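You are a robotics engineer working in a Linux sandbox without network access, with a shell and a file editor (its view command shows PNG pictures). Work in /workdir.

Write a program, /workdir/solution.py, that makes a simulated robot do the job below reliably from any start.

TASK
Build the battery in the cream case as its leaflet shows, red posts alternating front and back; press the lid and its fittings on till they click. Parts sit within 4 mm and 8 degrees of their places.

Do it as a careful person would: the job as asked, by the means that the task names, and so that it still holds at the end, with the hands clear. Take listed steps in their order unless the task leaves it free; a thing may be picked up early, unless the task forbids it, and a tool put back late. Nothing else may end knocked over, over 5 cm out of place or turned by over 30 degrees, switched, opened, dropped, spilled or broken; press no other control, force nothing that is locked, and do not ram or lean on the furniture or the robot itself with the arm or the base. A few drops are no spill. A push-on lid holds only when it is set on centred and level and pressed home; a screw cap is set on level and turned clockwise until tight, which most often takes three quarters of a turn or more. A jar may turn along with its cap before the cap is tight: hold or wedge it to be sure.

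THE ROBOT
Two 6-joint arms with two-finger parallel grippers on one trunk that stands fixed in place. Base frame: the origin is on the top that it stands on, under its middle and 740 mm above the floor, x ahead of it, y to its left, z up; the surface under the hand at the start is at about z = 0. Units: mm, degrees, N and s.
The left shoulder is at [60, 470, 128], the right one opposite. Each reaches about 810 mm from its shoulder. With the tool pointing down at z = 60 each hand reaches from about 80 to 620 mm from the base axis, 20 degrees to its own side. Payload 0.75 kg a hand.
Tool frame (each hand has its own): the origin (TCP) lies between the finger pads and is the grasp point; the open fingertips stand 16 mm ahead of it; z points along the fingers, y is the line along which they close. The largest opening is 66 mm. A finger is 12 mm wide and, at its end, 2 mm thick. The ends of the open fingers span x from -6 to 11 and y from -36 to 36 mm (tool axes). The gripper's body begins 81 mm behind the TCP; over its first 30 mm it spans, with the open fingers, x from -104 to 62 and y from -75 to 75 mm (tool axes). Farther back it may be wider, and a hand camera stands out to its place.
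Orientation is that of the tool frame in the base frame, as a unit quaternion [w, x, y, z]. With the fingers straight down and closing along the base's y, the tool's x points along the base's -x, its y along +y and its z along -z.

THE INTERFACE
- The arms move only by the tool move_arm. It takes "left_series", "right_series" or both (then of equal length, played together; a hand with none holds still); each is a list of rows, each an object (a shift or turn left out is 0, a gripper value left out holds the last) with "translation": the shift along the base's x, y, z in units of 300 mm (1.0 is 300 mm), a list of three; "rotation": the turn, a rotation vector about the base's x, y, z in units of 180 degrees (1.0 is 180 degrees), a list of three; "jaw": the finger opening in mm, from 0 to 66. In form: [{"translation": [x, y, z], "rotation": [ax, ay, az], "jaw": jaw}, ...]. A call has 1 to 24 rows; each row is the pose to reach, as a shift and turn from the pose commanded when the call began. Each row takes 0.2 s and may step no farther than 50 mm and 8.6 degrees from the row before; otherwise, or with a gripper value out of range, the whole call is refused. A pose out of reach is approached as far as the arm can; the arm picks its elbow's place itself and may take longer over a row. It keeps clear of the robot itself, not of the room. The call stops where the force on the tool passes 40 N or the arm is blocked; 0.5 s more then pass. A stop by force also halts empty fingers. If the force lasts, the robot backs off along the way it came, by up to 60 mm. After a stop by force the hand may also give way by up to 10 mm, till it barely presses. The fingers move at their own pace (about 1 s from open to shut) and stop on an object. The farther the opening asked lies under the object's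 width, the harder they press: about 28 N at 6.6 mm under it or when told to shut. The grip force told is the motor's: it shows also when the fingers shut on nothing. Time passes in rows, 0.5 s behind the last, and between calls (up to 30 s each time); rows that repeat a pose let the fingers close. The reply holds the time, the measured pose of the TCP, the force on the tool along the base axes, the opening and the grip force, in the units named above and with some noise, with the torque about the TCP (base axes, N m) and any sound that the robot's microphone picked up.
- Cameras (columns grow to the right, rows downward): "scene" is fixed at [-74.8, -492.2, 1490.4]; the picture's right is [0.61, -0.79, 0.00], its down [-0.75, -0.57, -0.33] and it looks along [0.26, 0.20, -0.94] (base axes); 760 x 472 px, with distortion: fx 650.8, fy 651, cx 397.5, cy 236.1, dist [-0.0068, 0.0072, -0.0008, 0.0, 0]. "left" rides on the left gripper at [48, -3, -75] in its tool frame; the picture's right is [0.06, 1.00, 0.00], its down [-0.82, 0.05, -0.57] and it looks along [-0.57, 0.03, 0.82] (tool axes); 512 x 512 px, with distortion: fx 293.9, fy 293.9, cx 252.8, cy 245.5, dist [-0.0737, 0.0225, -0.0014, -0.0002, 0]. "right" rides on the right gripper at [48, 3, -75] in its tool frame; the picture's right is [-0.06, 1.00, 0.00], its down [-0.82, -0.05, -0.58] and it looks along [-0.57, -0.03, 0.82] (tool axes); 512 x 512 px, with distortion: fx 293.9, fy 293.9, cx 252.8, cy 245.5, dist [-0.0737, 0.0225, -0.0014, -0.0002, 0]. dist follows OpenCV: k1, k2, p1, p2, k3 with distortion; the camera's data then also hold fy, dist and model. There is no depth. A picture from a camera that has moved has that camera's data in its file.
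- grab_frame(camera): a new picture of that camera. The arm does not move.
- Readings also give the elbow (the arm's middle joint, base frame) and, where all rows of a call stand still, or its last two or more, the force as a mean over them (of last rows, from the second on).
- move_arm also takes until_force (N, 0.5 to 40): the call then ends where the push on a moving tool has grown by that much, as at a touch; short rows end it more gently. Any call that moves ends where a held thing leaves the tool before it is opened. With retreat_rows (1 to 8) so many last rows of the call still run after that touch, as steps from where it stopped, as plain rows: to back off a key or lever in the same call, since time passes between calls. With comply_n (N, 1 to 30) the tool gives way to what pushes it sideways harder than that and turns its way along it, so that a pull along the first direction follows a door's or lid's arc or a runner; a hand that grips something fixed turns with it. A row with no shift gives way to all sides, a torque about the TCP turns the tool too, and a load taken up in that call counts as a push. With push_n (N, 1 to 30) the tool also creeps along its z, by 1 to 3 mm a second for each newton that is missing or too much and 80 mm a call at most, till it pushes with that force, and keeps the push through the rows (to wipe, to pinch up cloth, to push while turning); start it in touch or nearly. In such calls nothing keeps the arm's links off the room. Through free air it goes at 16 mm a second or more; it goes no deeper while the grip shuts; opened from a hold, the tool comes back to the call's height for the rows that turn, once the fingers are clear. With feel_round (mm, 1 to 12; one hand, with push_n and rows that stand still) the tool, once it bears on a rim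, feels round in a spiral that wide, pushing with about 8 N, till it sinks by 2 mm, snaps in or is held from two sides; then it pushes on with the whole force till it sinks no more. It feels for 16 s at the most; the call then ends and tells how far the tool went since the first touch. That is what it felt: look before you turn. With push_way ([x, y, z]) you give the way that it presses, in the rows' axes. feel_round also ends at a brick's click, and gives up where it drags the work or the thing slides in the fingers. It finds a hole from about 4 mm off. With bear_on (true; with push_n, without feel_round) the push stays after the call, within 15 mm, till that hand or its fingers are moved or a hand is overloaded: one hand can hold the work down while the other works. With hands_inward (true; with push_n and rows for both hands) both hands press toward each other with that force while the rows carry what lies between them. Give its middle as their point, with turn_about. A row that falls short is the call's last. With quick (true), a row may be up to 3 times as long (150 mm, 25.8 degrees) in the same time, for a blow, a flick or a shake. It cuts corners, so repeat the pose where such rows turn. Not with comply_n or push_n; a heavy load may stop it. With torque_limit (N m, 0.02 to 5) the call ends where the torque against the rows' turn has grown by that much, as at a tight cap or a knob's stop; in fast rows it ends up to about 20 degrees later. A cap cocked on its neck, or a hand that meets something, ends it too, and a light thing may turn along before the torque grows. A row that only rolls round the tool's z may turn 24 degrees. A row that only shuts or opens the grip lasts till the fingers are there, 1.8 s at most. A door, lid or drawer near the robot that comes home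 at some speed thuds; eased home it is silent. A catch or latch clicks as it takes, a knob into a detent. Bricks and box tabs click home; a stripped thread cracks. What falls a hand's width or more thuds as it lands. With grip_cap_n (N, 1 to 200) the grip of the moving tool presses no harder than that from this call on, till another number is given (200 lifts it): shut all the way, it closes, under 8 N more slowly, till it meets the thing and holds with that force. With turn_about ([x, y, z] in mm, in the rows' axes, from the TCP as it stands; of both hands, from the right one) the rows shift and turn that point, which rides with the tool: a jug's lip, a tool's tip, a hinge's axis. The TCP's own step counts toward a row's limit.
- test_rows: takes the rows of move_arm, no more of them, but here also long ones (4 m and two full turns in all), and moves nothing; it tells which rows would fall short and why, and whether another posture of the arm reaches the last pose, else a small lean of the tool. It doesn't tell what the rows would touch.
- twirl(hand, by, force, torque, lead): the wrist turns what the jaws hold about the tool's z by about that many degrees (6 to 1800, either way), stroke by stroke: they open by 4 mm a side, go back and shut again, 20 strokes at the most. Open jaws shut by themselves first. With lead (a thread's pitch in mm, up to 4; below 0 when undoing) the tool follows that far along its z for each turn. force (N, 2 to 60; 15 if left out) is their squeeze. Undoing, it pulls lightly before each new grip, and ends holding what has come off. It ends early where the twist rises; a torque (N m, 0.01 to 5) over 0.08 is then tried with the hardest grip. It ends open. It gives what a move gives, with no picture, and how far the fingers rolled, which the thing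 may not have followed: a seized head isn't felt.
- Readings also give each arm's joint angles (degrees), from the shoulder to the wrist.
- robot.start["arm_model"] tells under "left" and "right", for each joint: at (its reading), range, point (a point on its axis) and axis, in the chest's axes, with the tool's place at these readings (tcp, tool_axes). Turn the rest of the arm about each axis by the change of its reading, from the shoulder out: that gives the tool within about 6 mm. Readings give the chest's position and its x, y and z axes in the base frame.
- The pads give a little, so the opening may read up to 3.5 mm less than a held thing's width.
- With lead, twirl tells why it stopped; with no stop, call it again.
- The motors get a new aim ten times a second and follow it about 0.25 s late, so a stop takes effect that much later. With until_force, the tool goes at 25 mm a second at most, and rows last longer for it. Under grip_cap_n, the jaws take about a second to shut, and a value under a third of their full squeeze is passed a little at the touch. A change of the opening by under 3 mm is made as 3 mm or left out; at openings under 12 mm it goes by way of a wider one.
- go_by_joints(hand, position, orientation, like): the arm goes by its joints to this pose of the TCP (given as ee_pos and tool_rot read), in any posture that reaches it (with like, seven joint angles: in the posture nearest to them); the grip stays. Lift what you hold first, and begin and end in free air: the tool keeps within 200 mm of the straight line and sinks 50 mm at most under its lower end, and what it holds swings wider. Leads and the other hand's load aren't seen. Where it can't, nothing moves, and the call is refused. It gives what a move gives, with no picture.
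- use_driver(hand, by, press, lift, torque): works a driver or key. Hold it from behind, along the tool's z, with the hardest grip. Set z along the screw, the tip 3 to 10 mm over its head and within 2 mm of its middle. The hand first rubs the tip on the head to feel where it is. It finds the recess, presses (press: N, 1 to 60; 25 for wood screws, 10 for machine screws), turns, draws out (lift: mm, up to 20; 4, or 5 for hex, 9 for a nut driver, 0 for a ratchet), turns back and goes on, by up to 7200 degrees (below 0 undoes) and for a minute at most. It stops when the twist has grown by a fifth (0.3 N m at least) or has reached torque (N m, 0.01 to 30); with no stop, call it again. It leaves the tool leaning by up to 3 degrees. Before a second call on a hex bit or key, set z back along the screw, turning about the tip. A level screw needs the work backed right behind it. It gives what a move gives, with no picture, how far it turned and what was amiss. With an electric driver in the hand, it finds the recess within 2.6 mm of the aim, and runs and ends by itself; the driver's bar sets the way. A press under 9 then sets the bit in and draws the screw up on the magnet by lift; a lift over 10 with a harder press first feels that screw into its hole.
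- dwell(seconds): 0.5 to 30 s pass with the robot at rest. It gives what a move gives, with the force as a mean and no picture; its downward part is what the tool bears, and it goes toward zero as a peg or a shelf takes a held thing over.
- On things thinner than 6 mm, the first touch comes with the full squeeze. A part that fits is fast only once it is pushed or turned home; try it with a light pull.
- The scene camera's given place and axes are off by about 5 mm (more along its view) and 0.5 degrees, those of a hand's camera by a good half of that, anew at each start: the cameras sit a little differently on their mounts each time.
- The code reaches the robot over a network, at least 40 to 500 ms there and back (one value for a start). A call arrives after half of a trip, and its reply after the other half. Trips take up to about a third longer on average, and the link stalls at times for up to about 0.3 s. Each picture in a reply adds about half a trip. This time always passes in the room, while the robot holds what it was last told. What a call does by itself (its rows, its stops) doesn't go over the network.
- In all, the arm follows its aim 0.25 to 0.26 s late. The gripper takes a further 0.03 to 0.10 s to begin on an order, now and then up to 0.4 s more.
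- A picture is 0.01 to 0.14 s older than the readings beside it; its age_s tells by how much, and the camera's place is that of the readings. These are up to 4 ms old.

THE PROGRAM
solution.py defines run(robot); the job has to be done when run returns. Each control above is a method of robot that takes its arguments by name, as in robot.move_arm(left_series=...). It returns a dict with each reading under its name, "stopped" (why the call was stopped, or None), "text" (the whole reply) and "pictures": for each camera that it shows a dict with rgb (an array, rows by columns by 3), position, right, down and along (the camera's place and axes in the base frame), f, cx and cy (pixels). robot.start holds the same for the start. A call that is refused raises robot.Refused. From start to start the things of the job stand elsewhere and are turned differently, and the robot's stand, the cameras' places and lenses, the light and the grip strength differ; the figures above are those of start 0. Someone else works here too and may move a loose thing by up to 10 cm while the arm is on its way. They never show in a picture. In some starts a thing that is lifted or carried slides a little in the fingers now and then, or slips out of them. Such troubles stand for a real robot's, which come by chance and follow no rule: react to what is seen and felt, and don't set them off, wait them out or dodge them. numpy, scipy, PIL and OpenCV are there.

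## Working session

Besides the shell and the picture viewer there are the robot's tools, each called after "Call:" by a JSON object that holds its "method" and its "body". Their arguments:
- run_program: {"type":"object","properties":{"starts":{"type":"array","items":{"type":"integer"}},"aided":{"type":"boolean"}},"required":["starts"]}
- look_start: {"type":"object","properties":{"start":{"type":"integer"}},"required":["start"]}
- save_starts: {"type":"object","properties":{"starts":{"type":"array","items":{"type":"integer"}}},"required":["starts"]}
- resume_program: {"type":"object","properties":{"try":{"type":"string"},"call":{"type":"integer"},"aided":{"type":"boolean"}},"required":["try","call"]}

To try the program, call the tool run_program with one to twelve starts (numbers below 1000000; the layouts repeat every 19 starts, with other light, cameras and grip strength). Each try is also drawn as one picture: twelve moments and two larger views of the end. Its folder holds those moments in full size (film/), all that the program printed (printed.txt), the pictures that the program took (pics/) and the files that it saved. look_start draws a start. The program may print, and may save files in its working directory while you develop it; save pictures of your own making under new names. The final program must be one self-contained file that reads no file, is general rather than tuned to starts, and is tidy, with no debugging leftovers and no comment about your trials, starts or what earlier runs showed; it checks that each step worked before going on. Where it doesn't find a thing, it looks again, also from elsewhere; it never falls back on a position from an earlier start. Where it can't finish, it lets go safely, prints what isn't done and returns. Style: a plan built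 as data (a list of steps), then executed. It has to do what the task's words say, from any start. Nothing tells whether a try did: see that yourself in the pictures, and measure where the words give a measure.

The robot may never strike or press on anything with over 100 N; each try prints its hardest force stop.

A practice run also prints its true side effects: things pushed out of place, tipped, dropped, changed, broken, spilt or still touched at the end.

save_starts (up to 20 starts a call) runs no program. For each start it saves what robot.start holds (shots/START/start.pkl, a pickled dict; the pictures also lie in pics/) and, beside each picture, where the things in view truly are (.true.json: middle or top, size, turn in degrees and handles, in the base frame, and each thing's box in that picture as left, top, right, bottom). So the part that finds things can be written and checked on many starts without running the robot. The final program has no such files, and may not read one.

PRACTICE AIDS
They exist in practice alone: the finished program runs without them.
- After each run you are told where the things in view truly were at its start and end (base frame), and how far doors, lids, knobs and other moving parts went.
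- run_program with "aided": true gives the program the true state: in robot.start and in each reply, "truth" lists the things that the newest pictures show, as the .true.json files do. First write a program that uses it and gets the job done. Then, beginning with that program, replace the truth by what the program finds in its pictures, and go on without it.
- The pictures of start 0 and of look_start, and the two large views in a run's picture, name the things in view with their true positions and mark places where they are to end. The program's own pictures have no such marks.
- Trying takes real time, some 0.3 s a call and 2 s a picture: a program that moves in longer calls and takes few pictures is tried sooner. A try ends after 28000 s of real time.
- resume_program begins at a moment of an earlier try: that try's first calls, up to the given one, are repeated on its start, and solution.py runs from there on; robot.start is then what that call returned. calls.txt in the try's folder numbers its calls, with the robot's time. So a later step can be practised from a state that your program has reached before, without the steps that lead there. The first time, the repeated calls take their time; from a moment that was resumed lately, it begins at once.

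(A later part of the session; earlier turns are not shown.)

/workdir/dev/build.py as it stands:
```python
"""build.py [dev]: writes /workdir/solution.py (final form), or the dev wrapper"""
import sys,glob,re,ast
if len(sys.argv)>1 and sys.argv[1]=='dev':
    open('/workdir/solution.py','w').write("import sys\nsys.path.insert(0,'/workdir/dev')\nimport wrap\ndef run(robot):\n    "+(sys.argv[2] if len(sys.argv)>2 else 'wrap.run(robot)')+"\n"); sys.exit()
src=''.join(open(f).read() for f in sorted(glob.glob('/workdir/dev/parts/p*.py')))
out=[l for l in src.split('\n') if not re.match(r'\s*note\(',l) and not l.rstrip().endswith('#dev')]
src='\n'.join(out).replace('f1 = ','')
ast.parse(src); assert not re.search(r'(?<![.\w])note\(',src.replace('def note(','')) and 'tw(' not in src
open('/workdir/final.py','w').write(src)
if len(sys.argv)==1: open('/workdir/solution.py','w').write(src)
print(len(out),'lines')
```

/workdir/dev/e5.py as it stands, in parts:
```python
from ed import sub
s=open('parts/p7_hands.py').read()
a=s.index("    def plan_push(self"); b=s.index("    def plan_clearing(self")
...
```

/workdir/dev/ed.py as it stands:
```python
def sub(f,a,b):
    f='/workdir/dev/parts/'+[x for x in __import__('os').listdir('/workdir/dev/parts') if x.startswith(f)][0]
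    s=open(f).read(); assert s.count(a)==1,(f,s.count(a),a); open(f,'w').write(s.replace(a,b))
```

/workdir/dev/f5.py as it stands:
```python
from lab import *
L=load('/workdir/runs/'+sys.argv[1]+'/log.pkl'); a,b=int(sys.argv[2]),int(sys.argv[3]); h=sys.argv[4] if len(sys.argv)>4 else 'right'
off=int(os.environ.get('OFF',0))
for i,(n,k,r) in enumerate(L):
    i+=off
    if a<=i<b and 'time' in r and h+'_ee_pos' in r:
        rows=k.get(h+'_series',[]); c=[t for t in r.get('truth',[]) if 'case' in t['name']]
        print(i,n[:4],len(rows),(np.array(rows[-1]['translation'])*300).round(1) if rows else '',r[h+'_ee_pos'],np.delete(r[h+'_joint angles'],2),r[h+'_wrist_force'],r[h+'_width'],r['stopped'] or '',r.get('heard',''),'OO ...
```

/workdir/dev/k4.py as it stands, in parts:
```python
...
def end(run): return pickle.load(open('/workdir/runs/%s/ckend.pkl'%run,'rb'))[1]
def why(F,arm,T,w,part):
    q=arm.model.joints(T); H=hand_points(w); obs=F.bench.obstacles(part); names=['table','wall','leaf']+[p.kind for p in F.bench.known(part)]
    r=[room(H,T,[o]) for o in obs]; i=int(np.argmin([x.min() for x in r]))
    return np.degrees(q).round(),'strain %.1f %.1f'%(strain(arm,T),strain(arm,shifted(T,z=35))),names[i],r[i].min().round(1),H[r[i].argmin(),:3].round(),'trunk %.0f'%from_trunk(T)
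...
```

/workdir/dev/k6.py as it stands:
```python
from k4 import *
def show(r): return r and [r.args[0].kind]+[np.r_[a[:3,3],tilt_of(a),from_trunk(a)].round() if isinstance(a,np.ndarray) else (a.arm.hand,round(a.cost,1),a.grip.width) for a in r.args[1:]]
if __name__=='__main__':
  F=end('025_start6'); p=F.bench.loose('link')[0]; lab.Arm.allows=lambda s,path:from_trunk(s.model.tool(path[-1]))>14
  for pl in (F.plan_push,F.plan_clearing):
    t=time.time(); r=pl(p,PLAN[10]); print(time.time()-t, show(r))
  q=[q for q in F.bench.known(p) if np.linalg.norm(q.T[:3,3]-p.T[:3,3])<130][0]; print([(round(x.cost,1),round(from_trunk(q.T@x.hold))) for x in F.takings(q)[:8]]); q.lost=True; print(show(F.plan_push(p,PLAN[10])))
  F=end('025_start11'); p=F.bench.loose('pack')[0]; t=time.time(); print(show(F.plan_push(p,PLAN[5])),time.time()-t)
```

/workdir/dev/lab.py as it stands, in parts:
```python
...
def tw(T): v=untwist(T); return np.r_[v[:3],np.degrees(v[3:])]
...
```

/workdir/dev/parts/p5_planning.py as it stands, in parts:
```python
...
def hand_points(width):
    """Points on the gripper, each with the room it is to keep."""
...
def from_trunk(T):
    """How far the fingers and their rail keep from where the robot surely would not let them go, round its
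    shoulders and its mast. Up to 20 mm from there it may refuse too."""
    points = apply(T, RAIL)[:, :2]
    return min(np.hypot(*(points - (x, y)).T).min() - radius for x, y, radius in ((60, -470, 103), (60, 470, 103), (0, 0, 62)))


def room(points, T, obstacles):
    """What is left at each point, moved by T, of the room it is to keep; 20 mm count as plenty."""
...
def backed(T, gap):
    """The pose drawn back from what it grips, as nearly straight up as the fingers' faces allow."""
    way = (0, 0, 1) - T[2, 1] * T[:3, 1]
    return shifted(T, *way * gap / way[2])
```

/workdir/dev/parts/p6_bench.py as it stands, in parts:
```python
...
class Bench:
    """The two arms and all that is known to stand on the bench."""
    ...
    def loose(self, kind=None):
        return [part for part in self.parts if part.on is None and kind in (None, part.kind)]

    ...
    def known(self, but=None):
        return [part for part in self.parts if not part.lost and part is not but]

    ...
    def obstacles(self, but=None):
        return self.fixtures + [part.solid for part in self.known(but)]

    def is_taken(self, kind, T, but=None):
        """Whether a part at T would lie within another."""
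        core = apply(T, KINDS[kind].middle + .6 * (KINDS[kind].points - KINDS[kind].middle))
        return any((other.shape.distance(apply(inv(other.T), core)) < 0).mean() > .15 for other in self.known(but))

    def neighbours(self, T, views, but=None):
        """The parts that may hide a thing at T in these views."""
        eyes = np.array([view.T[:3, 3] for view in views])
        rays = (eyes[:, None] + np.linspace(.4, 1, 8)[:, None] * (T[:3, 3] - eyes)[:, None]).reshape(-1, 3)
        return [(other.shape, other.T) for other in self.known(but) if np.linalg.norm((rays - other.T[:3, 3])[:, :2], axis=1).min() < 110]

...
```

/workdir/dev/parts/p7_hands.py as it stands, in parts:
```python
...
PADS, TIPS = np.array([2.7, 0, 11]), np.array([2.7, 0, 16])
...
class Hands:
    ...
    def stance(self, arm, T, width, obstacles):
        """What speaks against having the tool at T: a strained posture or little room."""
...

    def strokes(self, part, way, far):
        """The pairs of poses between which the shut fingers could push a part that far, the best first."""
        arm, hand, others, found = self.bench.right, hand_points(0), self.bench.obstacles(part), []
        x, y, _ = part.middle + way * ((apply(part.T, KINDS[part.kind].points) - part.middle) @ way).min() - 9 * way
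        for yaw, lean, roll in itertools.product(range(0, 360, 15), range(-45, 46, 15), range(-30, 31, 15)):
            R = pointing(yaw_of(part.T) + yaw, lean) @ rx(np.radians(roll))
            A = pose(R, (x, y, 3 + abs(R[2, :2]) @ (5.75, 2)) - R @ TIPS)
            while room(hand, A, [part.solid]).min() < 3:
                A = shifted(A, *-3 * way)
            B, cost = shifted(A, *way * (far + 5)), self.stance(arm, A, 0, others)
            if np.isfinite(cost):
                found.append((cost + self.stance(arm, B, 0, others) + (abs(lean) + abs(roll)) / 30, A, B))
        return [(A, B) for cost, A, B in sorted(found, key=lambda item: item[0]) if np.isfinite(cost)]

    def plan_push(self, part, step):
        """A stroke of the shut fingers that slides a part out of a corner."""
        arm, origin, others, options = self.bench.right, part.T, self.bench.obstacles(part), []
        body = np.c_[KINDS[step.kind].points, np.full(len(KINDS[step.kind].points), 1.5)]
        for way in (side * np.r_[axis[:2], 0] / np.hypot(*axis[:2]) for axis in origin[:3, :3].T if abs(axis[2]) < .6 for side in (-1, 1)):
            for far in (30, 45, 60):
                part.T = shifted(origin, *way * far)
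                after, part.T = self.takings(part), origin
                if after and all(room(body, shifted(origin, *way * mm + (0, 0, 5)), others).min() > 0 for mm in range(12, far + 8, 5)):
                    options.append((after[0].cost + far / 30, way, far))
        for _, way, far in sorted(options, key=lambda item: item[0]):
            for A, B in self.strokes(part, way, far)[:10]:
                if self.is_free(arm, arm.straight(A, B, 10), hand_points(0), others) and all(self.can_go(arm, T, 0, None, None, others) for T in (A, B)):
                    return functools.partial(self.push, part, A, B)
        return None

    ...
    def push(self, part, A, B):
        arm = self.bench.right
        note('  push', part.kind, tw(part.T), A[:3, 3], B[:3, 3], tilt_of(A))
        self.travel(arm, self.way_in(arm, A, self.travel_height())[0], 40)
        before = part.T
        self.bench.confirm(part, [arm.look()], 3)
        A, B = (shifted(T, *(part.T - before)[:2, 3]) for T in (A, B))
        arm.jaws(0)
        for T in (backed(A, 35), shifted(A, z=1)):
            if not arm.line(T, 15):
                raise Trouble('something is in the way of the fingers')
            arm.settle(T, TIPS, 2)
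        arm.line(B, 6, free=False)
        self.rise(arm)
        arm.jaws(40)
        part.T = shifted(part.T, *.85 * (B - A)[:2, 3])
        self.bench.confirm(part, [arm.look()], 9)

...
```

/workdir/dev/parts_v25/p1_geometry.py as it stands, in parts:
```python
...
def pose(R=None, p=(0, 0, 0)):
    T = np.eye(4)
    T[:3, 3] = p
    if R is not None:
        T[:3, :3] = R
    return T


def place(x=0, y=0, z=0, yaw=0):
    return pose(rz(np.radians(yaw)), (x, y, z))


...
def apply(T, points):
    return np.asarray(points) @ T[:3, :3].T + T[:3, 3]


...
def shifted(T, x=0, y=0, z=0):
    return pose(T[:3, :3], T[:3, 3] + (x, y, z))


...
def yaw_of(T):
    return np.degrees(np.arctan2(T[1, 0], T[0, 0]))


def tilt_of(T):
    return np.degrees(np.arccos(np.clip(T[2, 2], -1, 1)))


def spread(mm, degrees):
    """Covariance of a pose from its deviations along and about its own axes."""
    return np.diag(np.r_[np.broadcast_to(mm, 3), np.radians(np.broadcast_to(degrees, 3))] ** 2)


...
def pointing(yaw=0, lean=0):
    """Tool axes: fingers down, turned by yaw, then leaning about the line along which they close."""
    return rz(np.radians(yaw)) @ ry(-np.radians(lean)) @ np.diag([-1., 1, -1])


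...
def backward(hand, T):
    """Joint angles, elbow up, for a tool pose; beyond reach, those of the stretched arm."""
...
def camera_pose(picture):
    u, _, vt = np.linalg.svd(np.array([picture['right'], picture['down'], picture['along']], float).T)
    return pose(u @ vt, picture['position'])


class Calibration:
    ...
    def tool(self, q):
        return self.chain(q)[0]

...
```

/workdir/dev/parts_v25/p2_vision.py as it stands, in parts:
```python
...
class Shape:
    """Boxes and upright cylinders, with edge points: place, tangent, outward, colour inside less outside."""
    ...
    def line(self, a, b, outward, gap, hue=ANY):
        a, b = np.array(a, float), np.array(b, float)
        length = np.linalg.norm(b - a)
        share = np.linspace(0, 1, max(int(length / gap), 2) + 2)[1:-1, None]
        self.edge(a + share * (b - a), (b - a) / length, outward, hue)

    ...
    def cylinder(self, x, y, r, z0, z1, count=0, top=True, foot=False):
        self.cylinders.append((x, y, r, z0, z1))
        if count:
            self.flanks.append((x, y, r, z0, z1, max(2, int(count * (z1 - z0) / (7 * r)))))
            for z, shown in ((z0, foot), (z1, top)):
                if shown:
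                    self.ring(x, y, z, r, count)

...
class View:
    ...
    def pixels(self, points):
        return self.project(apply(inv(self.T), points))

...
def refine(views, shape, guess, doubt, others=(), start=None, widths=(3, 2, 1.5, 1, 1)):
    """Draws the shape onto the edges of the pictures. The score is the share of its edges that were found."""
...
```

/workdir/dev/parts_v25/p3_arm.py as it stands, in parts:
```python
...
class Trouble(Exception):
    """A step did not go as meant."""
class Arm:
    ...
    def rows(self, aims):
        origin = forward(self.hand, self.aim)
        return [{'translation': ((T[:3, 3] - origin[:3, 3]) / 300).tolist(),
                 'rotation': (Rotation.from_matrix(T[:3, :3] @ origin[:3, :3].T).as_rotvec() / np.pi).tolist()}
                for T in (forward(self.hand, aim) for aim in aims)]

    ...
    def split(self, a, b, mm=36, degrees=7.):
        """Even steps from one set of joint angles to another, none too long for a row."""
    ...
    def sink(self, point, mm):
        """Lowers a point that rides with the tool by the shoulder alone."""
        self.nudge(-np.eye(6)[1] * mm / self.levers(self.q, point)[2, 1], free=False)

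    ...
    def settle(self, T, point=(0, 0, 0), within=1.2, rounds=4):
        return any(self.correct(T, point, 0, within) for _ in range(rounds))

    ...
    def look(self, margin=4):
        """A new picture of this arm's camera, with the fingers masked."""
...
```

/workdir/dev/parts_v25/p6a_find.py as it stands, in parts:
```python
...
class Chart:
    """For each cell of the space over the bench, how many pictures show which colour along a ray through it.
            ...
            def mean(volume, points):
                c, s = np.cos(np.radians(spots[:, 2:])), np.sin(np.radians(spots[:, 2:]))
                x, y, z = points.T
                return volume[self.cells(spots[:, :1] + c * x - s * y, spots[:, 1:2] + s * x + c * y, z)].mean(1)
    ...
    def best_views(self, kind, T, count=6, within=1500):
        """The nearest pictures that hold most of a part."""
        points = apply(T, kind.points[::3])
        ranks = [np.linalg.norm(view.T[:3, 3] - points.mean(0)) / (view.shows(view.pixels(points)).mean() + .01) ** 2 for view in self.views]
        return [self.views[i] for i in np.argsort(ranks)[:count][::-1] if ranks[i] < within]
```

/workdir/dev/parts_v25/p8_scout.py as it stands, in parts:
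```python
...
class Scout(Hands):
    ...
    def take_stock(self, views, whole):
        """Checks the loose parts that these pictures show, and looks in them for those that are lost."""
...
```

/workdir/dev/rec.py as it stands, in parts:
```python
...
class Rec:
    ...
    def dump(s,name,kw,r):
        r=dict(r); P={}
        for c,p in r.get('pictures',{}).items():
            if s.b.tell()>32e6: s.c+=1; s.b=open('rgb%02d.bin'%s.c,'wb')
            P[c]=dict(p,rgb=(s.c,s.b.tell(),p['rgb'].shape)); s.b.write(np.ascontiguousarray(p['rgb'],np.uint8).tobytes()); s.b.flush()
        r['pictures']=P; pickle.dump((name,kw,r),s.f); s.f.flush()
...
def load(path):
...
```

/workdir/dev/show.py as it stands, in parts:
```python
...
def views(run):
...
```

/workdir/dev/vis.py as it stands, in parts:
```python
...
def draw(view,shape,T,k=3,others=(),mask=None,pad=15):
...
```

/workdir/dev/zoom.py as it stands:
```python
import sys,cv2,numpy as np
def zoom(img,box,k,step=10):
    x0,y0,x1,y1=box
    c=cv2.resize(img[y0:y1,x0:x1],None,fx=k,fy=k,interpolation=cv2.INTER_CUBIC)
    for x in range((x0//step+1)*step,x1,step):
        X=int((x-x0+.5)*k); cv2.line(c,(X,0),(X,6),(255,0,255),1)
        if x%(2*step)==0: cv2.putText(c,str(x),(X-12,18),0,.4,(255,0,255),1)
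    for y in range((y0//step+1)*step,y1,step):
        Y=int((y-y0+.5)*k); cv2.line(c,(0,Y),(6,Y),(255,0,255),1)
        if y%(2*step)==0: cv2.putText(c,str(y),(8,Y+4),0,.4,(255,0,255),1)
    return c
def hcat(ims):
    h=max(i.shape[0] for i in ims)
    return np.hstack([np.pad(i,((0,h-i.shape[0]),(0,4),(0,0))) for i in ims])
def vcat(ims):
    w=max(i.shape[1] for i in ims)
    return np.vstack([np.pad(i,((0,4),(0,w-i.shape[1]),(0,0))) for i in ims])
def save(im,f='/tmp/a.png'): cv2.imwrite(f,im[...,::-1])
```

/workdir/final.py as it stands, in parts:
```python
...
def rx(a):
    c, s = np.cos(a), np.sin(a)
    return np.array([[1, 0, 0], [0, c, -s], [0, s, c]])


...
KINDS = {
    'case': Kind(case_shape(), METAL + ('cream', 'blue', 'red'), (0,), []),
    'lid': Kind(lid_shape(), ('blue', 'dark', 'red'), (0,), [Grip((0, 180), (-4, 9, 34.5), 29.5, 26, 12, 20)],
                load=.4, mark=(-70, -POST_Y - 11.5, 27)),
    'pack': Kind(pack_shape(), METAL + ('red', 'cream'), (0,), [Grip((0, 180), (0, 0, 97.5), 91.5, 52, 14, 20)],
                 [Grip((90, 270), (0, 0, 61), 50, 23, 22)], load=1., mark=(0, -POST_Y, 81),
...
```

```bash
cd /workdir/dev; cat > k7.py <<'EOF'
from k6 import *
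F=end('025_start6'); p=F.bench.loose('link')[0]; arm=F.bench.right
q=[q for q in F.bench.known(p) if np.linalg.norm(q.T[:3,3]-p.T[:3,3])<130][0]; q.lost=True
way=-p.T[:3,1]*(1,1,0)
x,y,_=p.middle-17.5*way; R_=[]
for yaw, lean, roll in itertools.product((105,285), (-30,-15,15,30), (-30,30)):
    R = pointing(yaw_of(p.T) + yaw, lean) @ rx(np.radians(roll))
    A = pose(R, (x, y, 3 + abs(R[2, :2]) @ (5.75, 2)) - R @ TIPS); n=0
    while room(hand_points(0), A, [p.solid]).min() < 3: A = shifted(A, *-3 * way); n+=1
    if from_trunk(A)>0: print(yaw,lean,roll,n,*why(F,arm,A,0,p))
print([(q.kind,q.T[:2,3].round()) for q in F.bench.loose() if q.T is not None])
EOF
python3 k7.py
```

```text
105 -30 30 1 [-33.  13. 130.  -0.  78.  45.] strain 0.0 0.0 wall -112.3 [ -40.  -30. -215.] trunk 48
105 -15 30 2 [-26.   7. 135.  -6.  71.  59.] strain 0.0 0.0 wall -121.7 [-112.  -25. -140.] trunk 48
105 15 30 5 [ -9.   1. 142. -24.  66.  97.] strain 0.0 0.0 wall -70.0 [-112.   25.  -93.] trunk 20
105 30 30 7 [  1.   4. 144. -33.  67. 117.] strain 0.0 0.0 wall -44.7 [-112.   25.  -93.] trunk 11
285 -30 -30 10 [ -0.   4. 145. -34.  66. -63.] strain 0.0 0.0 wall -11.7 [ 62.  -9. -73.] trunk 11
285 -15 -30 6 [ -8.   1. 142. -24.  65. -83.] strain 0.0 0.0 wall -23.3 [ 62.  -9. -73.] trunk 19
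285 15 -30 2 [ -25.    6.  135.   -6.   71. -120.] strain 0.0 0.0 wall -56.6 [ 62.   9. -95.] trunk 48
285 30 -30 1 [ -32.   12.  131.    0.   78. -135.] strain 0.0 0.0 wall -94.7 [  25.   30. -215.] trunk 48
[('case', array([ 258., -130.])), ('link', array([ 205., -529.])), ('pillar', array([ 183., -469.])), ('pillar', array([ 225., -281.])), ('lid', array([ 455., -114.])), ('eye', array([ 178., -285.])), ('strip', array([136., -56.])), ('strip', array([ 378., -460.])), ('red cap', array([ 127., -336.])), ('black cap', array([ 349., -208.]))]
```

View /workdir/shots/6/pics/000_scene.png

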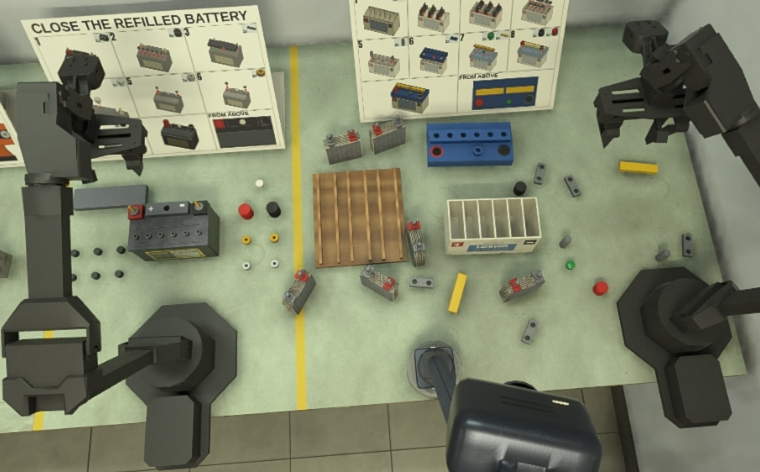

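```bash
cd /workdir/dev; cat > e9.py <<'EOF'
from ed import sub
s=open('parts/p7_hands.py').read(); a=s.index('    def strokes'); b=s.index('    def plan_push')
s=s[:a]+'''    def strokes(self, part, way, far):
        """The pairs of poses between which the shut fingers could slide a part that far, the best first. A link is
        drawn by a corner of the fingertips in its leading hole; other parts are pushed from behind."""
        arm, hand, others, found = self.bench.right, hand_points(0), self.bench.obstacles(part), []
        x, y, _ = part.middle + way * ((apply(part.T, KINDS[part.kind].points) - part.middle) @ way).min() - 9 * way
        hole = apply(part.T, (np.copysign(14, part.T[:3, 0] @ (way + (.1, 0, 0))), 0, 8))
        for yaw, lean, roll in itertools.product(range(0, 360, 15), (-35, -22, 0, 22, 35), range(-30, 31, 15)):
            R = pointing(yaw_of(part.T) + yaw, lean) @ rx(np.radians(roll))
            if part.kind == 'link':
                A = pose(R, hole - R @ (TIPS - (3 * np.sign(R[2, 0]), 0, 0)))
            else:
                A = pose(R, (x, y, 3 + abs(R[2, :2]) @ (5.75, 2)) - R @ TIPS)
                while room(hand, A, [part.solid]).min() < 2:
                    A = shifted(A, *-3 * way)
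            B, cost = shifted(A, *way * (far + 5)), self.stance(arm, A, 0, others) + 9 * (part.kind == 'link' and not lean)
            if np.isfinite(cost):
                found.append((cost + self.stance(arm, B, 0, others) + (abs(lean) + abs(roll)) / 30, A, B))
        return [(A, B) for cost, A, B in sorted(found, key=lambda item: item[0]) if np.isfinite(cost)]

'''+s[b:]; open('parts/p7_hands.py','w').write(s)
sub('p7','''        for T in (backed(A, 35), shifted(A, z=1)):
            if not arm.line(T, 15):
                raise Trouble('something is in the way of the fingers')
            arm.settle(T, TIPS, 2)
        arm.line(B, 6, free=False)
''','''        for T in (backed(A, 35), shifted(A, z=6)):
            if not arm.line(T, 15):
                raise Trouble('something is in the way of the fingers')
            arm.settle(T, TIPS)
        arm.sink(TIPS, 6)
        arm.look() #dev
        arm.line(B, 6, free=False)
        arm.look() #dev
''')
EOF
python3 e9.py; python3 k6.py; grep STEP ../runs/025_start6/notes.txt | tail -2; grep STEP ../runs/025_start11/notes.txt | tail -1;  grep STEP ../runs/025_start15/notes.txt | tail -4; python3 build.py dev "wrap.resume(robot,'025_start6',10,12)"
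```

```text
5.614334583282471 ['link', array([ 225., -525.,   21.,  145.,   21.]), array([ 234., -476.,   21.,  145.,   44.])]
41.322720527648926 ['pillar', ('right', np.float64(1.1), 15), array([ 168., -136.,    0.,    0.,   98.])]
[(np.float64(1.1), 20), (np.float64(1.1), 19), (np.float64(1.8), 17), (np.float64(1.8), 17), (np.float64(2.3), 19), (np.float64(2.3), 19), (np.float64(2.4), 11), (np.float64(2.4), 11)]
['link', array([ 225., -525.,   21.,  145.,   21.]), array([ 234., -476.,   21.,  145.,   44.])]
['pack', array([237., -35.,  19., 158.,  86.]), array([203., -28.,  19., 158.,  51.])] 14.958527326583862
 549  766 STEP 9 link from cell 2 to 3 cpu 72
 574  797 STEP 10 link from cell 4 to 5 cpu 73
 389  594 STEP 5 pack in cell 6 cpu 108
 192  319 STEP 2 pack in cell 5 cpu 79
 244  390 STEP 3 pack in cell 2 cpu 82
 296  469 STEP 4 pack in cell 4 cpu 92
 395  636 STEP 5 pack in cell 6 cpu 116
```

Call:
{"method": "resume_program", "body": {"try": "025_start6", "call": 574, "aided": true}}

```text
start 6: the program ran to its end; ended at 933 s after 100 calls; force stops 0; side effects: none; picture: runs/026_start6/film.png
truly, at the start (base frame, mm): empty battery case middle [262.0, -135.0, 46.0], turned -92.0 degrees; plate pack middle [459.0, 145.0, 52.0], turned 10.0 degrees; plate pack middle [167.0, 89.0, 52.0], turned -35.0 degrees; plate pack middle [140.0, -181.0, 52.0], turned -164.0 degrees; plate pack middle [161.0, 242.0, 52.0], turned 59.0 degrees; plate pack middle [480.0, 51.0, 52.0], turned -162.0 degrees; plate pack middle [241.0, 13.0, 52.0], turned 97.0 degrees; cell link middle [385.0, -261.0, 5.0], turned 160.0 degrees; cell link middle [352.0, -324.0, 5.0], turned 16.0 degrees; cell link middle [58.0, -191.0, 5.0], turned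 -30.0 degrees; cell link middle [170.0, 7.0, 5.0], turned -100.0 degrees; cell link middle [206.0, -532.0, 5.0], turned -11.0 degrees; terminal pillar middle [228.0, -285.0, 20.0], turned 47.0 degrees; terminal pillar middle [185.0, -471.0, 20.0], turned -9.0 degrees; blue battery lid middle [460.0, -120.0, 20.0], turned -93.0 degrees; yellow vent strip middle [142.0, -60.0, 10.0], turned -21.0 degrees
truly, at the end (base frame, mm): empty battery case middle [262.0, -134.0, 46.0], turned -92.0 degrees; plate pack middle [260.0, -205.0, 57.0], turned 88.0 degrees; plate pack middle [261.0, -176.0, 57.0], turned -92.0 degrees; plate pack middle [266.0, -64.0, 57.0], turned -93.0 degrees; plate pack middle [262.0, -148.0, 57.0], turned 88.0 degrees; plate pack middle [264.0, -92.0, 57.0], turned 87.0 degrees; plate pack middle [262.0, -119.0, 57.0], turned -92.0 degrees; cell link middle [283.0, -191.0, 98.0], turned 88.0 degrees; cell link middle [285.0, -134.0, 98.0], turned -93.0 degrees; cell link middle [287.0, -79.0, 98.0], turned 88.0 degrees; cell link middle [242.0, -104.0, 98.0], turned -93.0 degrees; cell link middle [240.0, -161.0, 98.0], turned -92.0 degrees; terminal pillar middle [238.0, -203.0, 113.0], turned 165.0 degrees; terminal pillar middle [244.0, -62.0, 113.0], turned 138.0 degrees; blue battery lid middle [460.0, -120.0, 20.0], turned -93.0 degrees; yellow vent strip middle [142.0, -60.0, 10.0], turned -21.0 degrees
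```

```bash
cd /workdir/dev; grep -v "base\|  see\|held\|sunk" ../runs/026_start6/notes.txt | head -22 | cut -c1-170; python3 f5.py 026_start6 5 18 | cut -c1-200; python3 show.py 026_start6 586 588 591 >/dev/null; grep -n "find red\|find pack" ../runs/025_start9/notes.txt | head -50 | cut -c1-110
```

```text
 574  797 STEP 10 link from cell 4 to 5 cpu 1
 574  797   push link [ 204.77 -528.44    0.26    0.02    0.25  169.  ] [ 224.38 -524.35   21.54] [ 233.91 -475.27   21.54] 145.0
 576  806 confirm link 0.82 128 [-0.47 -0.26 -0.1  -0.13  0.06  0.21]
 586  820 confirm link 0.74 82 [-1.44 -6.14 -0.07 -0.    0.04  0.34]
 586  820   direct [ 215.95 -480.8     0.08   -0.14    0.07  169.55] 0.4 170
 589  823 confirm link 0.84 110 [ 0.11  0.31 -0.18  0.08  0.01  0.13]
 591  825 confirm link 0.69 211 [-0.23 -0.42  0.21  0.01 -0.02  0.29]
 598  832 confirm link 0.69 99 [-0.2  -0.28 -0.11 -0.01 -0.03 -0.79]
 612  852   lowered 0.78 [ 0.94 -0.73 -0.35 -0.34  0.01  0.12] [0.3, 0.3, 4.0] None
 616  857   inspect 0.80 82 [ 0.43 -0.68 -0.13  0.05 -0.02 -0.07]
 616  857 STEP 11 pillar on cell 1 cpu 8
 617  857   direct [ 182.99 -468.55    0.13   -0.06    0.09   -0.  ] 1.3 160
 620  863 confirm pillar 0.71 83 [ 1.18  0.09 -0.03 -0.1  -0.02 -0.  ]
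 622  865 confirm pillar 0.68 131 [-0.22  0.02 -0.03 -0.01 -0.07  0.  ]
 627  870 confirm pillar 0.57 47 [-0.38  0.29 -0.1  -0.03  0.02  0.  ]
 642  892   lowered 0.63 [-0.12 -1.23  0.16 -0.49 -0.13 -0.21] [-0.5, 0.1, 2.0] None
 646  898   inspect 0.60 78 [-0.33 -0.58  0.05  0.28 -0.12  0.  ]
 646  898 STEP 12 pillar on cell 6 cpu 10
 646  898   direct [ 224.57 -280.42    0.1     0.07   -0.     -0.  ] 0.0 180
 649  902 confirm pillar 0.72 49 [ 0.45 -0.43 -0.    0.05 -0.09  0.  ]
 651  904 confirm pillar 0.53 131 [-0.88 -0.15 -0.22 -0.14 -0.02  0.  ]
 655  907 confirm pillar 0.59 82 [ 0.5   0.4   0.29 -0.25 -0.06  0.  ]
5 move 2 [ -0.    0.9 -29.6] [229.3, -531.0, 28.8] [  8.   -0.2 142.6 -27.1  67.  -24.3] [1.0, 1.9, 3.4] 0.0    ([262.0, -134.0], -92.0)
6 move 1 [-3.8 -0.6 -6.2] [225.8, -531.8, 22.4] [  7.9   2.  142.6 -27.2  67.  -24.3] [0.4, 0.6, 4.5] 0.0    ([262.0, -134.0], -92.0)
8 move 9 [16.3 52.1  0.9] [239.0, -482.1, 22.2] [ 18.4   4.2 138.7 -21.4  69.4 -17.6] [-4.8, -2.4, 4.4] 0.0    ([262.0, -134.0], -92.0)
10 move 8 [ 42.1  -4.9 166.6] [282.5, -483.0, 182.5] [ 15.7  -7.5 115.2 -21.9 102.1 -31.1] [1.1, 0.5, -4.6] 0.0    ([262.0, -134.0], -92.0)
11 move 2 [0. 0. 0.] [283.1, -484.1, 183.7] [ 15.6  -7.5 115.  -22.2 102.3 -31.2] [1.4, -0.1, -3.7] 40.0    ([262.0, -134.0], -92.0)
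13 move 10 [-17.9  -8.6  -6.4] [266.4, -493.5, 180.5] [ -4.6 -21.6 121.5  -2.   89.7   7.1] [6.9, -0.6, 2.4] 29.9    ([262.0, -134.0], -92.0)
16 move 5 [ -45.2    3.  -126.3] [221.2, -489.6, 58.0] [ -4.8 -20.3 146.1  -1.9  63.8   6.4] [0.0, 0.4, 3.3] 29.9    ([262.0, -134.0], -92.0)
24: 129  206    find pack 0.67 0.47 983 [228.27 247.73  -0.17   0.39  -0.47 -79.47]
25: 129  206    find pack 0.67 0.59 1036 [170.86 -50.76  -0.09   0.28  -0.51 -47.3 ]
26: 129  206    find pack 0.64 0.44 1023 [ 101.87  191.58   -0.46    0.36    0.12 -138.31]
27: 129  206    find pack 0.56 0.51 1085 [ 448.34  175.87    0.55    0.25    0.31 -173.13]
28: 129  206    find pack 0.54 0.43 1064 [ 391.68  249.46    4.88    1.    -10.28 -178.51]
29: 129  206    find pack 0.55 0.41 1018 [183.78 117.51   1.14  -5.77  -5.65 103.47]
30: 129  206    find pack 0.41 0.3 1029 [392.39 294.99   0.77  -1.95   0.23 -18.74]
31: 129  206    find pack 0.51 0.43 1064 [ 391.67  249.46    4.87    0.99  -10.29 -178.53]
32: 129  206    find pack 0.36 0.21 868 [ 69.19 201.15   2.16  -1.02   2.36 116.53]
33: 129  206    find pack 0.44 0.31 977 [ 490.45  334.36    0.99    0.23    1.14 -178.72]
34: 129  206    find pack 0.38 0.25 1094 [ 203.69  104.32   -6.5     3.1     2.93 -162.02]
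35: 129  206    find pack 0.49 0.29 1092 [489.61 361.91   3.38  -2.98   5.24 176.32]
36: 129  206    find pack 0.35 0.26 1070 [210.48 139.89   3.3    0.15  -4.84 -25.75]
37: 129  206    find pack 0.38 0.28 1003 [489.39 374.63   3.13  -0.58  -0.99  -0.4 ]
38: 129  206    find pack 0.55 0.45 1002 [183.04 118.14   3.97  -6.17  -5.69 102.77]
49: 129  206    find red cap 0.73 0.36 442 [462.66  41.5    0.14   0.02   0.01   0.  ]
50: 129  206    find red cap 0.68 0.35 442 [462.67  41.52   0.15   0.02   0.    -0.  ]
52: 129  206    find pack 0.49 0.3 1007 [  73.04  165.84    6.93  -33.29  -12.96 -135.04]
53: 129  206    find pack 0.51 0.39 1058 [ 463.55  369.4     9.96  -48.11    4.82 -160.78]
54: 129  206    find pack 0.46 0.27 1071 [ 367.93  248.4     2.93  -31.17   -4.28 -157.21]
55: 129  206    find pack 0.4 0.21 946 [466.93 365.44   1.74 -14.4   28.24  73.24]
56: 129  206    find pack 0.4 0.31 897 [460.89 372.66  17.54  85.1   10.12 157.14]
57: 129  206    find pack 0.52 0.26 1042 [413.09 244.81   9.8  -35.91   7.59 153.09]
58: 129  206    find pack 0.39 0.31 898 [468.74 357.8   17.7  -31.09  50.97  59.2 ]
59: 129  206    find pack 0.37 0.16 1047 [ 548.39   59.45   15.63  115.5    25.48 -115.9 ]
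60: 129  206    find pack 0.37 0.24 816 [494.86 329.64  11.91 -43.8   44.3   76.71]
61: 129  206    find pack 0.35 0.22 1093 [ 156.23   97.16   10.47  -49.47   -2.64 -160.03]
62: 129  206    find pack 0.35 0.33 985 [460.14 376.45   5.57  -9.83  30.52  50.59]
63: 129  206    find pack 0.51 0.25 1036 [408.67 238.73   2.93 -31.37  10.72 136.58]
64: 129  206    find pack 0.4 0.32 979 [179.11  84.31   6.06 -19.58  16.67  98.43]
65: 129  206    find pack 0.38 0.26 922 [176.91  90.58   1.3  -24.96  17.71  75.78]
66: 129  206    find pack 0.34 0.16 893 [ 467.7  -116.09    9.66   18.44   74.84  -30.64]
67: 129  206    find pack 0.38 0.16 763 [ 445.71 -156.41   18.36    4.07   80.6     6.5 ]
68: 129  206    find pack 0.34 0.15 1058 [ 535.81   59.1     9.35   96.03   30.07 -117.74]
69: 129  206    find pack 0.34 0.14 1058 [525.22   6.8   15.93 -34.1  -81.43 -34.98]
70: 129  206    find red cap 0.73 0.35 555 [455.7   51.14  11.65  42.35  80.66 -43.23]
71: 129  206    find red cap 0.73 0.3 458 [473.95  47.59  11.92  18.23 -88.86  18.16]
72: 129  206    find red cap 0.71 0.3 516 [468.65  29.9   12.17 -80.12  62.69  79.08]
73: 129  206    find red cap 0.73 0.32 501 [468.62  32.76  12.   -48.6  -79.62 -49.02]
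74: 129  206    find red cap 0.73 0.29 558 [454.67  33.78  11.73 -36.58  83.32  37.19]
75: 129  206    find red cap 0.73 0.34 554 [455.94  51.25  11.65  91.85 -49.01  94.64]
76: 129  206    find red cap 0.72 0.28 504 [467.32  51.22  11.9   85.95  55.51 -87.18]
77: 129  206    find red cap 0.72 0.28 457 [ 471.93   36.53   11.99 -114.51   23.18  114.86]
78: 129  206    find red cap 0.71 0.28 453 [470.3   50.83  12.27 101.46  43.2  -98.87]
79: 129  206    find red cap 0.69 0.35 554 [455.7   51.1   11.64  42.67  80.57 -43.61]
80: 129  206    find red cap 0.7 0.35 554 [455.8   51.16  11.65  92.14 -48.72  95.  ]
81: 129  206    find red cap 0.69 0.28 467 [468.35  51.41  11.98  45.82 -81.26  45.83]
82: 129  206    find red cap 0.64 0.32 512 [456.58  51.62  11.49  43.54  79.61 -44.85]
83: 129  206    find red cap 0.69 0.3 506 [466.27  51.63  11.62  51.95 -76.53  54.57]
84: 129  206    find red cap 0.69 0.29 505 [466.53  51.54  11.69  83.65  56.04 -85.96]
```

```bash
cd /workdir/dev; cat show.py; cat > k7.py <<'EOF'
from show import *
V=views('025_start9'); vs=[v for n,v in V.items() if n<130]
F=pickle.load(open('../runs/025_start9/ck00.pkl','rb'))[1]
for v in vs: pass
T=place(462.66,41.5); k=KINDS['red cap']
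class C: views=vs
B=Chart.best_views(C,k,T); A=[];D=[]
for v in B:
    f=refine([v],k.shape,T,spread((3,3,.1),.1)); print(v.hand,np.linalg.norm(v.T[:3,3]-T[:3,3]).round(),round(f.score,2),f.count,tw(f.T)[:2])
    u=v.pixels(apply(T,k.middle)).clip(40,471).astype(int); sl=np.s_[(u[1]-40)*3:(u[1]+40)*3,(u[0]-40)*3:(u[0]+40)*3]
    A.append(cv2.resize(np.array(v.rgb),None,fx=3,fy=3,interpolation=cv2.INTER_CUBIC)[sl]); D.append(draw(v,[(k.shape,T)],3,crop=False)[sl])
save(vcat([hcat(A),hcat(D)]))
EOF
python3 k7.py; sed -n 1,23p ../runs/025_start9/notes.txt | grep -n "" | sed -n '12p;22,23p'; sed -n 39,51p ../runs/025_start9/notes.txt | cut -c1-70
```

```text
"""show.py RUN call call ... : pictures with the believed parts drawn"""
from lab import *
from rec import load as _l
def views(run):
    L=load('/workdir/runs/'+run+'/log.pkl'); R=load('/workdir/runs/'+run+'/views.pkl') if 0 else []
    with open('/workdir/runs/'+run+'/views.pkl','rb') as f:
        while True:
            try: R.append(pickle.load(f))
            except Exception: break
    first=[i for i,(n,k,r) in enumerate(L) if n=='grab_frame' and k['camera']!='scene'][0]; off=R[0][0]-first; out={}
    for n,h,T,eye,w,m,parts in R:
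        r=L[n-off][2]; p=r['pictures'][h]; v=View(p,T); v.mask_fingers(eye,w,m); v.hand=h; v.parts=parts; v.truth=r.get('truth'); v.eye=eye; v.picture=p; out[n]=v
    return out
if __name__=='__main__':
    V=views(sys.argv[1]); ims=[]; k=float(os.environ.get('K',1)); plain=os.environ.get('PLAIN')
    for c in map(int,sys.argv[2:]):
        n=min(V,key=lambda n:abs(n-c)); v=V[n]
        items=[(KINDS[kd].shape,T) for kd,T,lost,on,held in v.parts if T is not None and not lost and np.linalg.norm(T[:3,3]-v.T[:3,3])<420]
        im=draw(v,items,k,crop=False) if items and not plain else cv2.resize(np.array(v.rgb),None,fx=k,fy=k)
        im=np.ascontiguousarray(im); cv2.putText(im,str(n),(5,20),0,.7,(255,0,0),2); ims.append(im)
    per=int(os.environ.get('PER',3)); save(vcat([hcat(ims[i:i+per]) for i in range(0,len(ims),per)]))
right 381.0 0.46 74 [466.89  42.59]
left 372.0 0.49 73 [464.96  38.6 ]
left 353.0 0.45 73 [464.32  40.02]
right 352.0 0.46 74 [462.2   42.95]
right 346.0 0.51 74 [463.22  43.96]
left 305.0 0.55 74 [464.6   40.15]
12:  29   52   sighting 0.66 [8. 7. 5. 7. 9. 4. 1. 9. 4. 3. 6. 3.]
22: 129  206 label -0.9590132374763489
23: 129  206    find lid 0.56 0.76 2443 [ 406.28 -108.19   -0.46   -0.35   -0.18   85.08]
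 129  206    find strip 0.72 0.52 724 [ 152.63 -261.45   -0.25    0.  
 129  206    find strip 0.58 0.54 682 [ 279.45 -261.83   -0.91   -0.02
 129  206    find link 0.79 0.69 768 [ 446.64 -385.46    0.81    0.   
 129  206    find link 0.76 0.74 762 [ 367.87 -302.71   -0.17    0.18 
 129  206    find link 0.77 0.64 742 [ 257.15 -414.91   -0.22    0.03 
 129  206    find link 0.73 0.66 761 [ 229.17 -511.47   -0.84    0.06 
 129  206    find link 0.64 0.63 756 [ 172.55 -400.49   -0.36   -0.04 
 129  206    find pillar 0.75 0.67 500 [ 446.82 -320.07    0.33   -0.1
 129  206    find pillar 0.66 0.64 454 [ 196.17 -345.76   -0.1    -0.2
 129  206    find eye 0.79 0.5 348 [ 154.16 -170.5    -0.37   -0.03   
 129  206    find red cap 0.73 0.36 442 [462.66  41.5    0.14   0.02  
 129  206    find red cap 0.68 0.35 442 [462.67  41.52   0.15   0.02  
 129  206    find black cap 0.72 0.67 412 [ 390.75 -385.56    0.62   -
```

View /tmp/a.png

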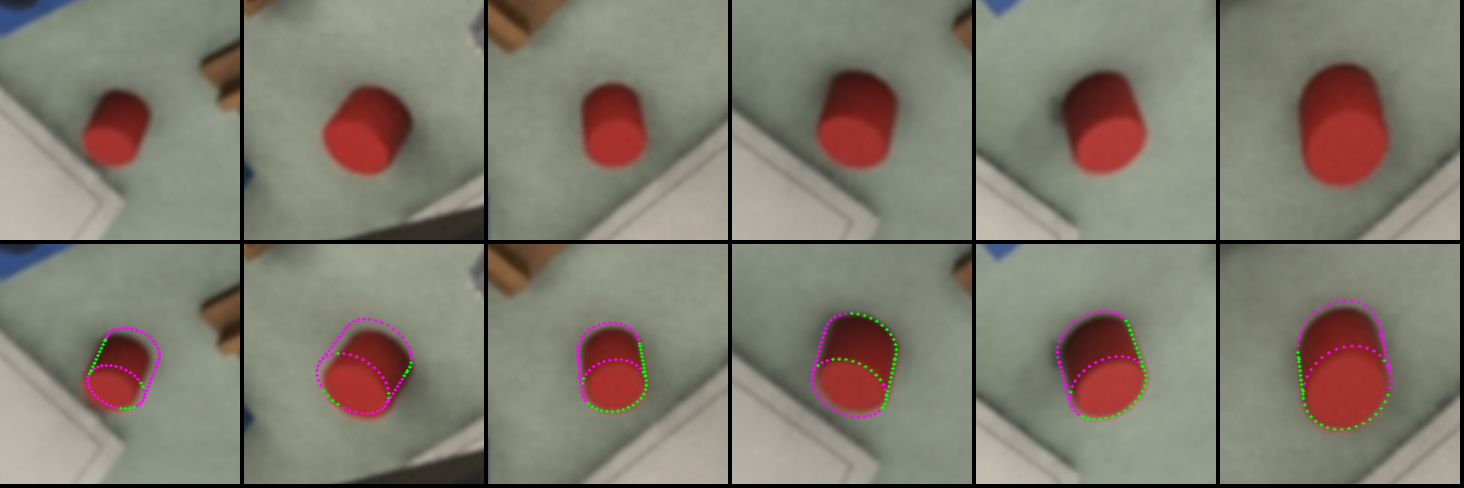

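```bash
cd /workdir/dev; cat > m1.py <<'EOF'
"""replays the first survey of runs; lists candidates with joint and per-view scores"""
from show import *
import lab
def survey(run):
    n,F=pickle.load(open('../runs/%s/ck00.pkl'%run,'rb')); V=views(run)
    last=[int(l.split()[0]) for l in open('../runs/%s/notes.txt'%run) if ' label ' in l][0]
    vs=[v for n,v in V.items() if 4<n<=last]
    for v in vs:
        m=(F.bench.left if v.hand=='left' else F.bench.right).model
        v.q=backward(v.hand,camera_pose(v.picture)@inv(m.mount)); v.T=m.tool(v.q)@m.eye
    K=[(p.kind,p.T) for p in F.bench.parts[1:] if p.T is not None]
    for p in F.bench.parts[1:]: p.T,p.lost=None,True
    return F,vs,K
if __name__=='__main__':
    fit0=lab.Bench.fit; out=[]
    for run in sys.argv[1:]:
        F,vs,K=survey(run); K.append(('red cap',place(462.7,41.5))); rows=[]; S={}
        def fit(self,part,T,views,mm,good=.5):
            f=fit0(self,part,T,views,mm,good); o=self.neighbours(f.T,views,part)
            g=[refine([v],part.shape,f.T,spread(1.5,.01),o,widths=(2,1.5,1)) for v in views]
            S[round(f.score,2),f.count]=(sum(x.score*x.count for x in g)/max(sum(x.count for x in g),1),f.T); return f
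        def note(*a):
            if a[0]=='   find':
                _,kind,merit,score,count,_=a; own,T=S[score,count]; m=KINDS[kind].middle
                d=min([np.linalg.norm(apply(T,m)-apply(U,m))+abs(tilt_of(T)-tilt_of(U))/2 for k,U in K if k==kind]+[99])
                rows.append((run[-2:],kind,merit,score,round(own,2),count,round(tilt_of(T)),round(d),F.bench.is_taken(kind,T)))
        lab.Bench.fit=fit; lab.note=note; t=time.time(); F.take_stock(vs,True); print(run,round(time.time()-t),len(rows),[p.kind for p in F.bench.parts if p.lost]); out+=rows
    pickle.dump(out,open('/tmp/m1_%s.pkl'%sys.argv[1],'wb'))
EOF
(python3 m1.py 023_start8 023_start10 025_start2 025_start5 025_start6 &  python3 m1.py 025_start9 025_start11 025_start15; wait); python3 - <<'EOF'
import pickle,numpy as np
R=pickle.load(open('/tmp/m1_023_start8.pkl','rb'))+pickle.load(open('/tmp/m1_025_start9.pkl','rb'))
R=[r for r in R if not r[-1]]
f=lambda r:r[4]+.35*r[2]
print('true'); [print(*r[:-1],round(f(r),2)) for r in sorted((r for r in R if r[7]<5),key=f)[:10]]
print('false'); [print(*r[:-1],round(f(r),2)) for r in sorted((r for r in R if r[7]>=5 and r[1]!='red cap'),key=f)[-10:]]
[print(*r[:-1],round(f(r),2)) for r in sorted((r for r in R if r[7]>=5 and r[1]=='red cap'),key=f)[-2:]]
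EOF
```

```text
023_start8 24 21 []
023_start10 31 26 []
025_start2 23 20 []
025_start5 26 19 []
025_start6 21 21 []
025_start9 115 63 ['pack', 'pack', 'pack', 'red cap']
025_start11 40 22 []
025_start15 39 25 []
true
t9 red cap 0.68 0.35 0.41 442 0 0 0.65
t9 red cap 0.73 0.36 0.4 442 0 0 0.66
t5 red cap 0.6 0.54 0.54 309 0 0 0.75
t9 pack 0.55 0.41 0.57 1018 7 3 0.76
t9 pack 0.51 0.43 0.6 1064 7 2 0.78
t9 eye 0.8 0.5 0.5 348 0 1 0.78
t8 red cap 0.75 0.5 0.52 438 0 0 0.78
10 red cap 0.73 0.54 0.53 419 0 0 0.79
t9 pack 0.54 0.43 0.6 1064 7 2 0.79
t8 strip 0.68 0.58 0.57 756 0 0 0.81
false
t9 pack 0.49 0.3 0.33 1007 28 28 0.5
15 pack 0.48 0.33 0.35 1073 33 99 0.52
t6 pillar 0.47 0.34 0.36 460 0 99 0.52
15 pack 0.48 0.34 0.36 1045 0 99 0.53
10 pillar 0.63 0.3 0.32 419 0 52 0.54
t6 pillar 0.61 0.35 0.35 485 0 99 0.56
t9 pack 0.51 0.39 0.4 1058 33 99 0.58
t2 pillar 0.72 0.31 0.33 410 0 99 0.58
15 pillar 0.64 0.32 0.36 466 0 99 0.58
11 pillar 0.68 0.31 0.37 456 0 99 0.61
t9 red cap 0.71 0.32 0.36 502 89 47 0.61
t9 red cap 0.73 0.35 0.36 554 88 45 0.62
```

```bash
cd /workdir/dev; sed -n 60,100p parts/p4*.py; cat > m2.py <<'EOF'
from m1 import *
def cap(t,r0,r1,h):
    s=Shape(np.array(t)); s.cylinder(0,0,r0,0,h/2,30,top=False,foot=True); s.cylinder(0,0,r1,h/2,h,30); return s
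D=[]
for run in '023_start8 023_start10 025_start2 025_start5 025_start9 025_start11'.split():
    F,vs,K=survey(run); K=dict([('red cap',place(462.7,41.5))]+K)
    class C: views=vs
    D.append({k:(K[k],Chart.best_views(C,KINDS[k],K[k])) for k in ('red cap','black cap','eye','strip')})
def sc(k,s): return np.array([np.mean([refine([v],s,d[k][0],spread((3,3,.1),.1),widths=(4,3,2,1.5,1)).score for v in d[k][1]]) for d in D]).round(2)
for k,ts in (('red cap',[RED,(.25,-.7,-.67),(0,-.75,-.66)]),('eye',[GREEN,(-.6,.5,-.62),(-.7,.2,-.68)]),('strip',[YELLOW,(.3,.1,-.95),(.1,0,-1)])):
    for t in ts: s=KINDS[k].shape; s.tint=np.array(t); print(k,t,sc(k,s))
for r,h in ((12,23),(11.5,23),(11.5,22),(12,22),(11,22),(11.7,22.5)):
    print(r,h,sc('red cap',cap((.25,-.7,-.67),r,r,h)),sc('black cap',cap(-BRIGHT,r,r,h)))
EOF
python3 m2.py
```

```text
def lid_shape():
    """The red ring is at -x; both rings are at -y."""
    shape = Shape(BLUE)
    shape.box(-89, 89, -44.5, 44.5, 0, 26.9, 5)
    shape.box(-84, 84, -4, 22, 26.9, 39, 5, foot=False)
    shape.cylinder(14, -26, 9, 26.9, 37, 18)
    shape.ring(14, -26, 37, 5.5, 16, -BRIGHT)
    for x in CELL_X:
        shape.ring(x, 9, 39, 5.8, 16, -BRIGHT)
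    shape.ring(-70, -POST_Y, 27.2, 13.4, 24, RED)
    shape.ring(-70, -POST_Y, 27.2, 9.6, 20, -RED)
    shape.ring(70, -POST_Y, 27.2, 13.4, 24, -BLUE)
    return shape


def eye_shape():
    shape = Shape(GREEN)
    shape.cylinder(0, 0, 4.7, 0, 8, 14, top=False, foot=True)
    shape.cylinder(0, 0, 8.3, 8, 17, 30, foot=True)
    return shape


def strip_shape():
    shape = Shape(YELLOW)
    shape.box(-39, 39, -9, 9, 8, 20, 2.5)
    for x in (-28, 0, 28):
        shape.cylinder(x, 0, 5, 0, 8)
    return shape


def cap_shape(tint):
    shape = Shape(tint)
    shape.cylinder(0, 0, 12, 0, 23, 36, foot=True)
    shape.ring(0, 0, 0, 8.6, 28)
    return shape
red cap [ 0.82 -0.41 -0.41] [0.52 0.51 0.6  0.54 0.52 0.59]
red cap (0.25, -0.7, -0.67) [0.66 0.66 0.7  0.66 0.67 0.76]
red cap (0, -0.75, -0.66) [0.66 0.66 0.71 0.66 0.67 0.77]
eye [-0.41  0.82 -0.41] [0.61 0.54 0.62 0.64 0.51 0.59]
eye (-0.6, 0.5, -0.62) [0.76 0.73 0.76 0.76 0.72 0.75]
eye (-0.7, 0.2, -0.68) [0.76 0.73 0.77 0.78 0.74 0.76]
strip [ 0.41  0.41 -0.82] [0.55 0.61 0.65 0.59 0.6  0.74]
strip (0.3, 0.1, -0.95) [0.63 0.62 0.65 0.63 0.57 0.73]
strip (0.1, 0, -1) [0.6  0.58 0.58 0.55 0.49 0.49]
12 23 [0.66 0.66 0.71 0.66 0.67 0.77] [0.54 0.68 0.78 0.72 0.69 0.72]
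11.5 23 [0.77 0.77 0.82 0.7  0.83 0.83] [0.56 0.76 0.8  0.85 0.76 0.76]
11.5 22 [0.77 0.76 0.79 0.68 0.81 0.82] [0.55 0.75 0.79 0.82 0.72 0.8 ]
12 22 [0.7  0.74 0.71 0.67 0.71 0.81] [0.56 0.71 0.82 0.81 0.7  0.77]
11 22 [0.64 0.63 0.63 0.51 0.76 0.66] [0.48 0.62 0.63 0.69 0.6  0.63]
11.7 22.5 [0.78 0.77 0.77 0.69 0.82 0.84] [0.57 0.78 0.82 0.82 0.75 0.78]
```

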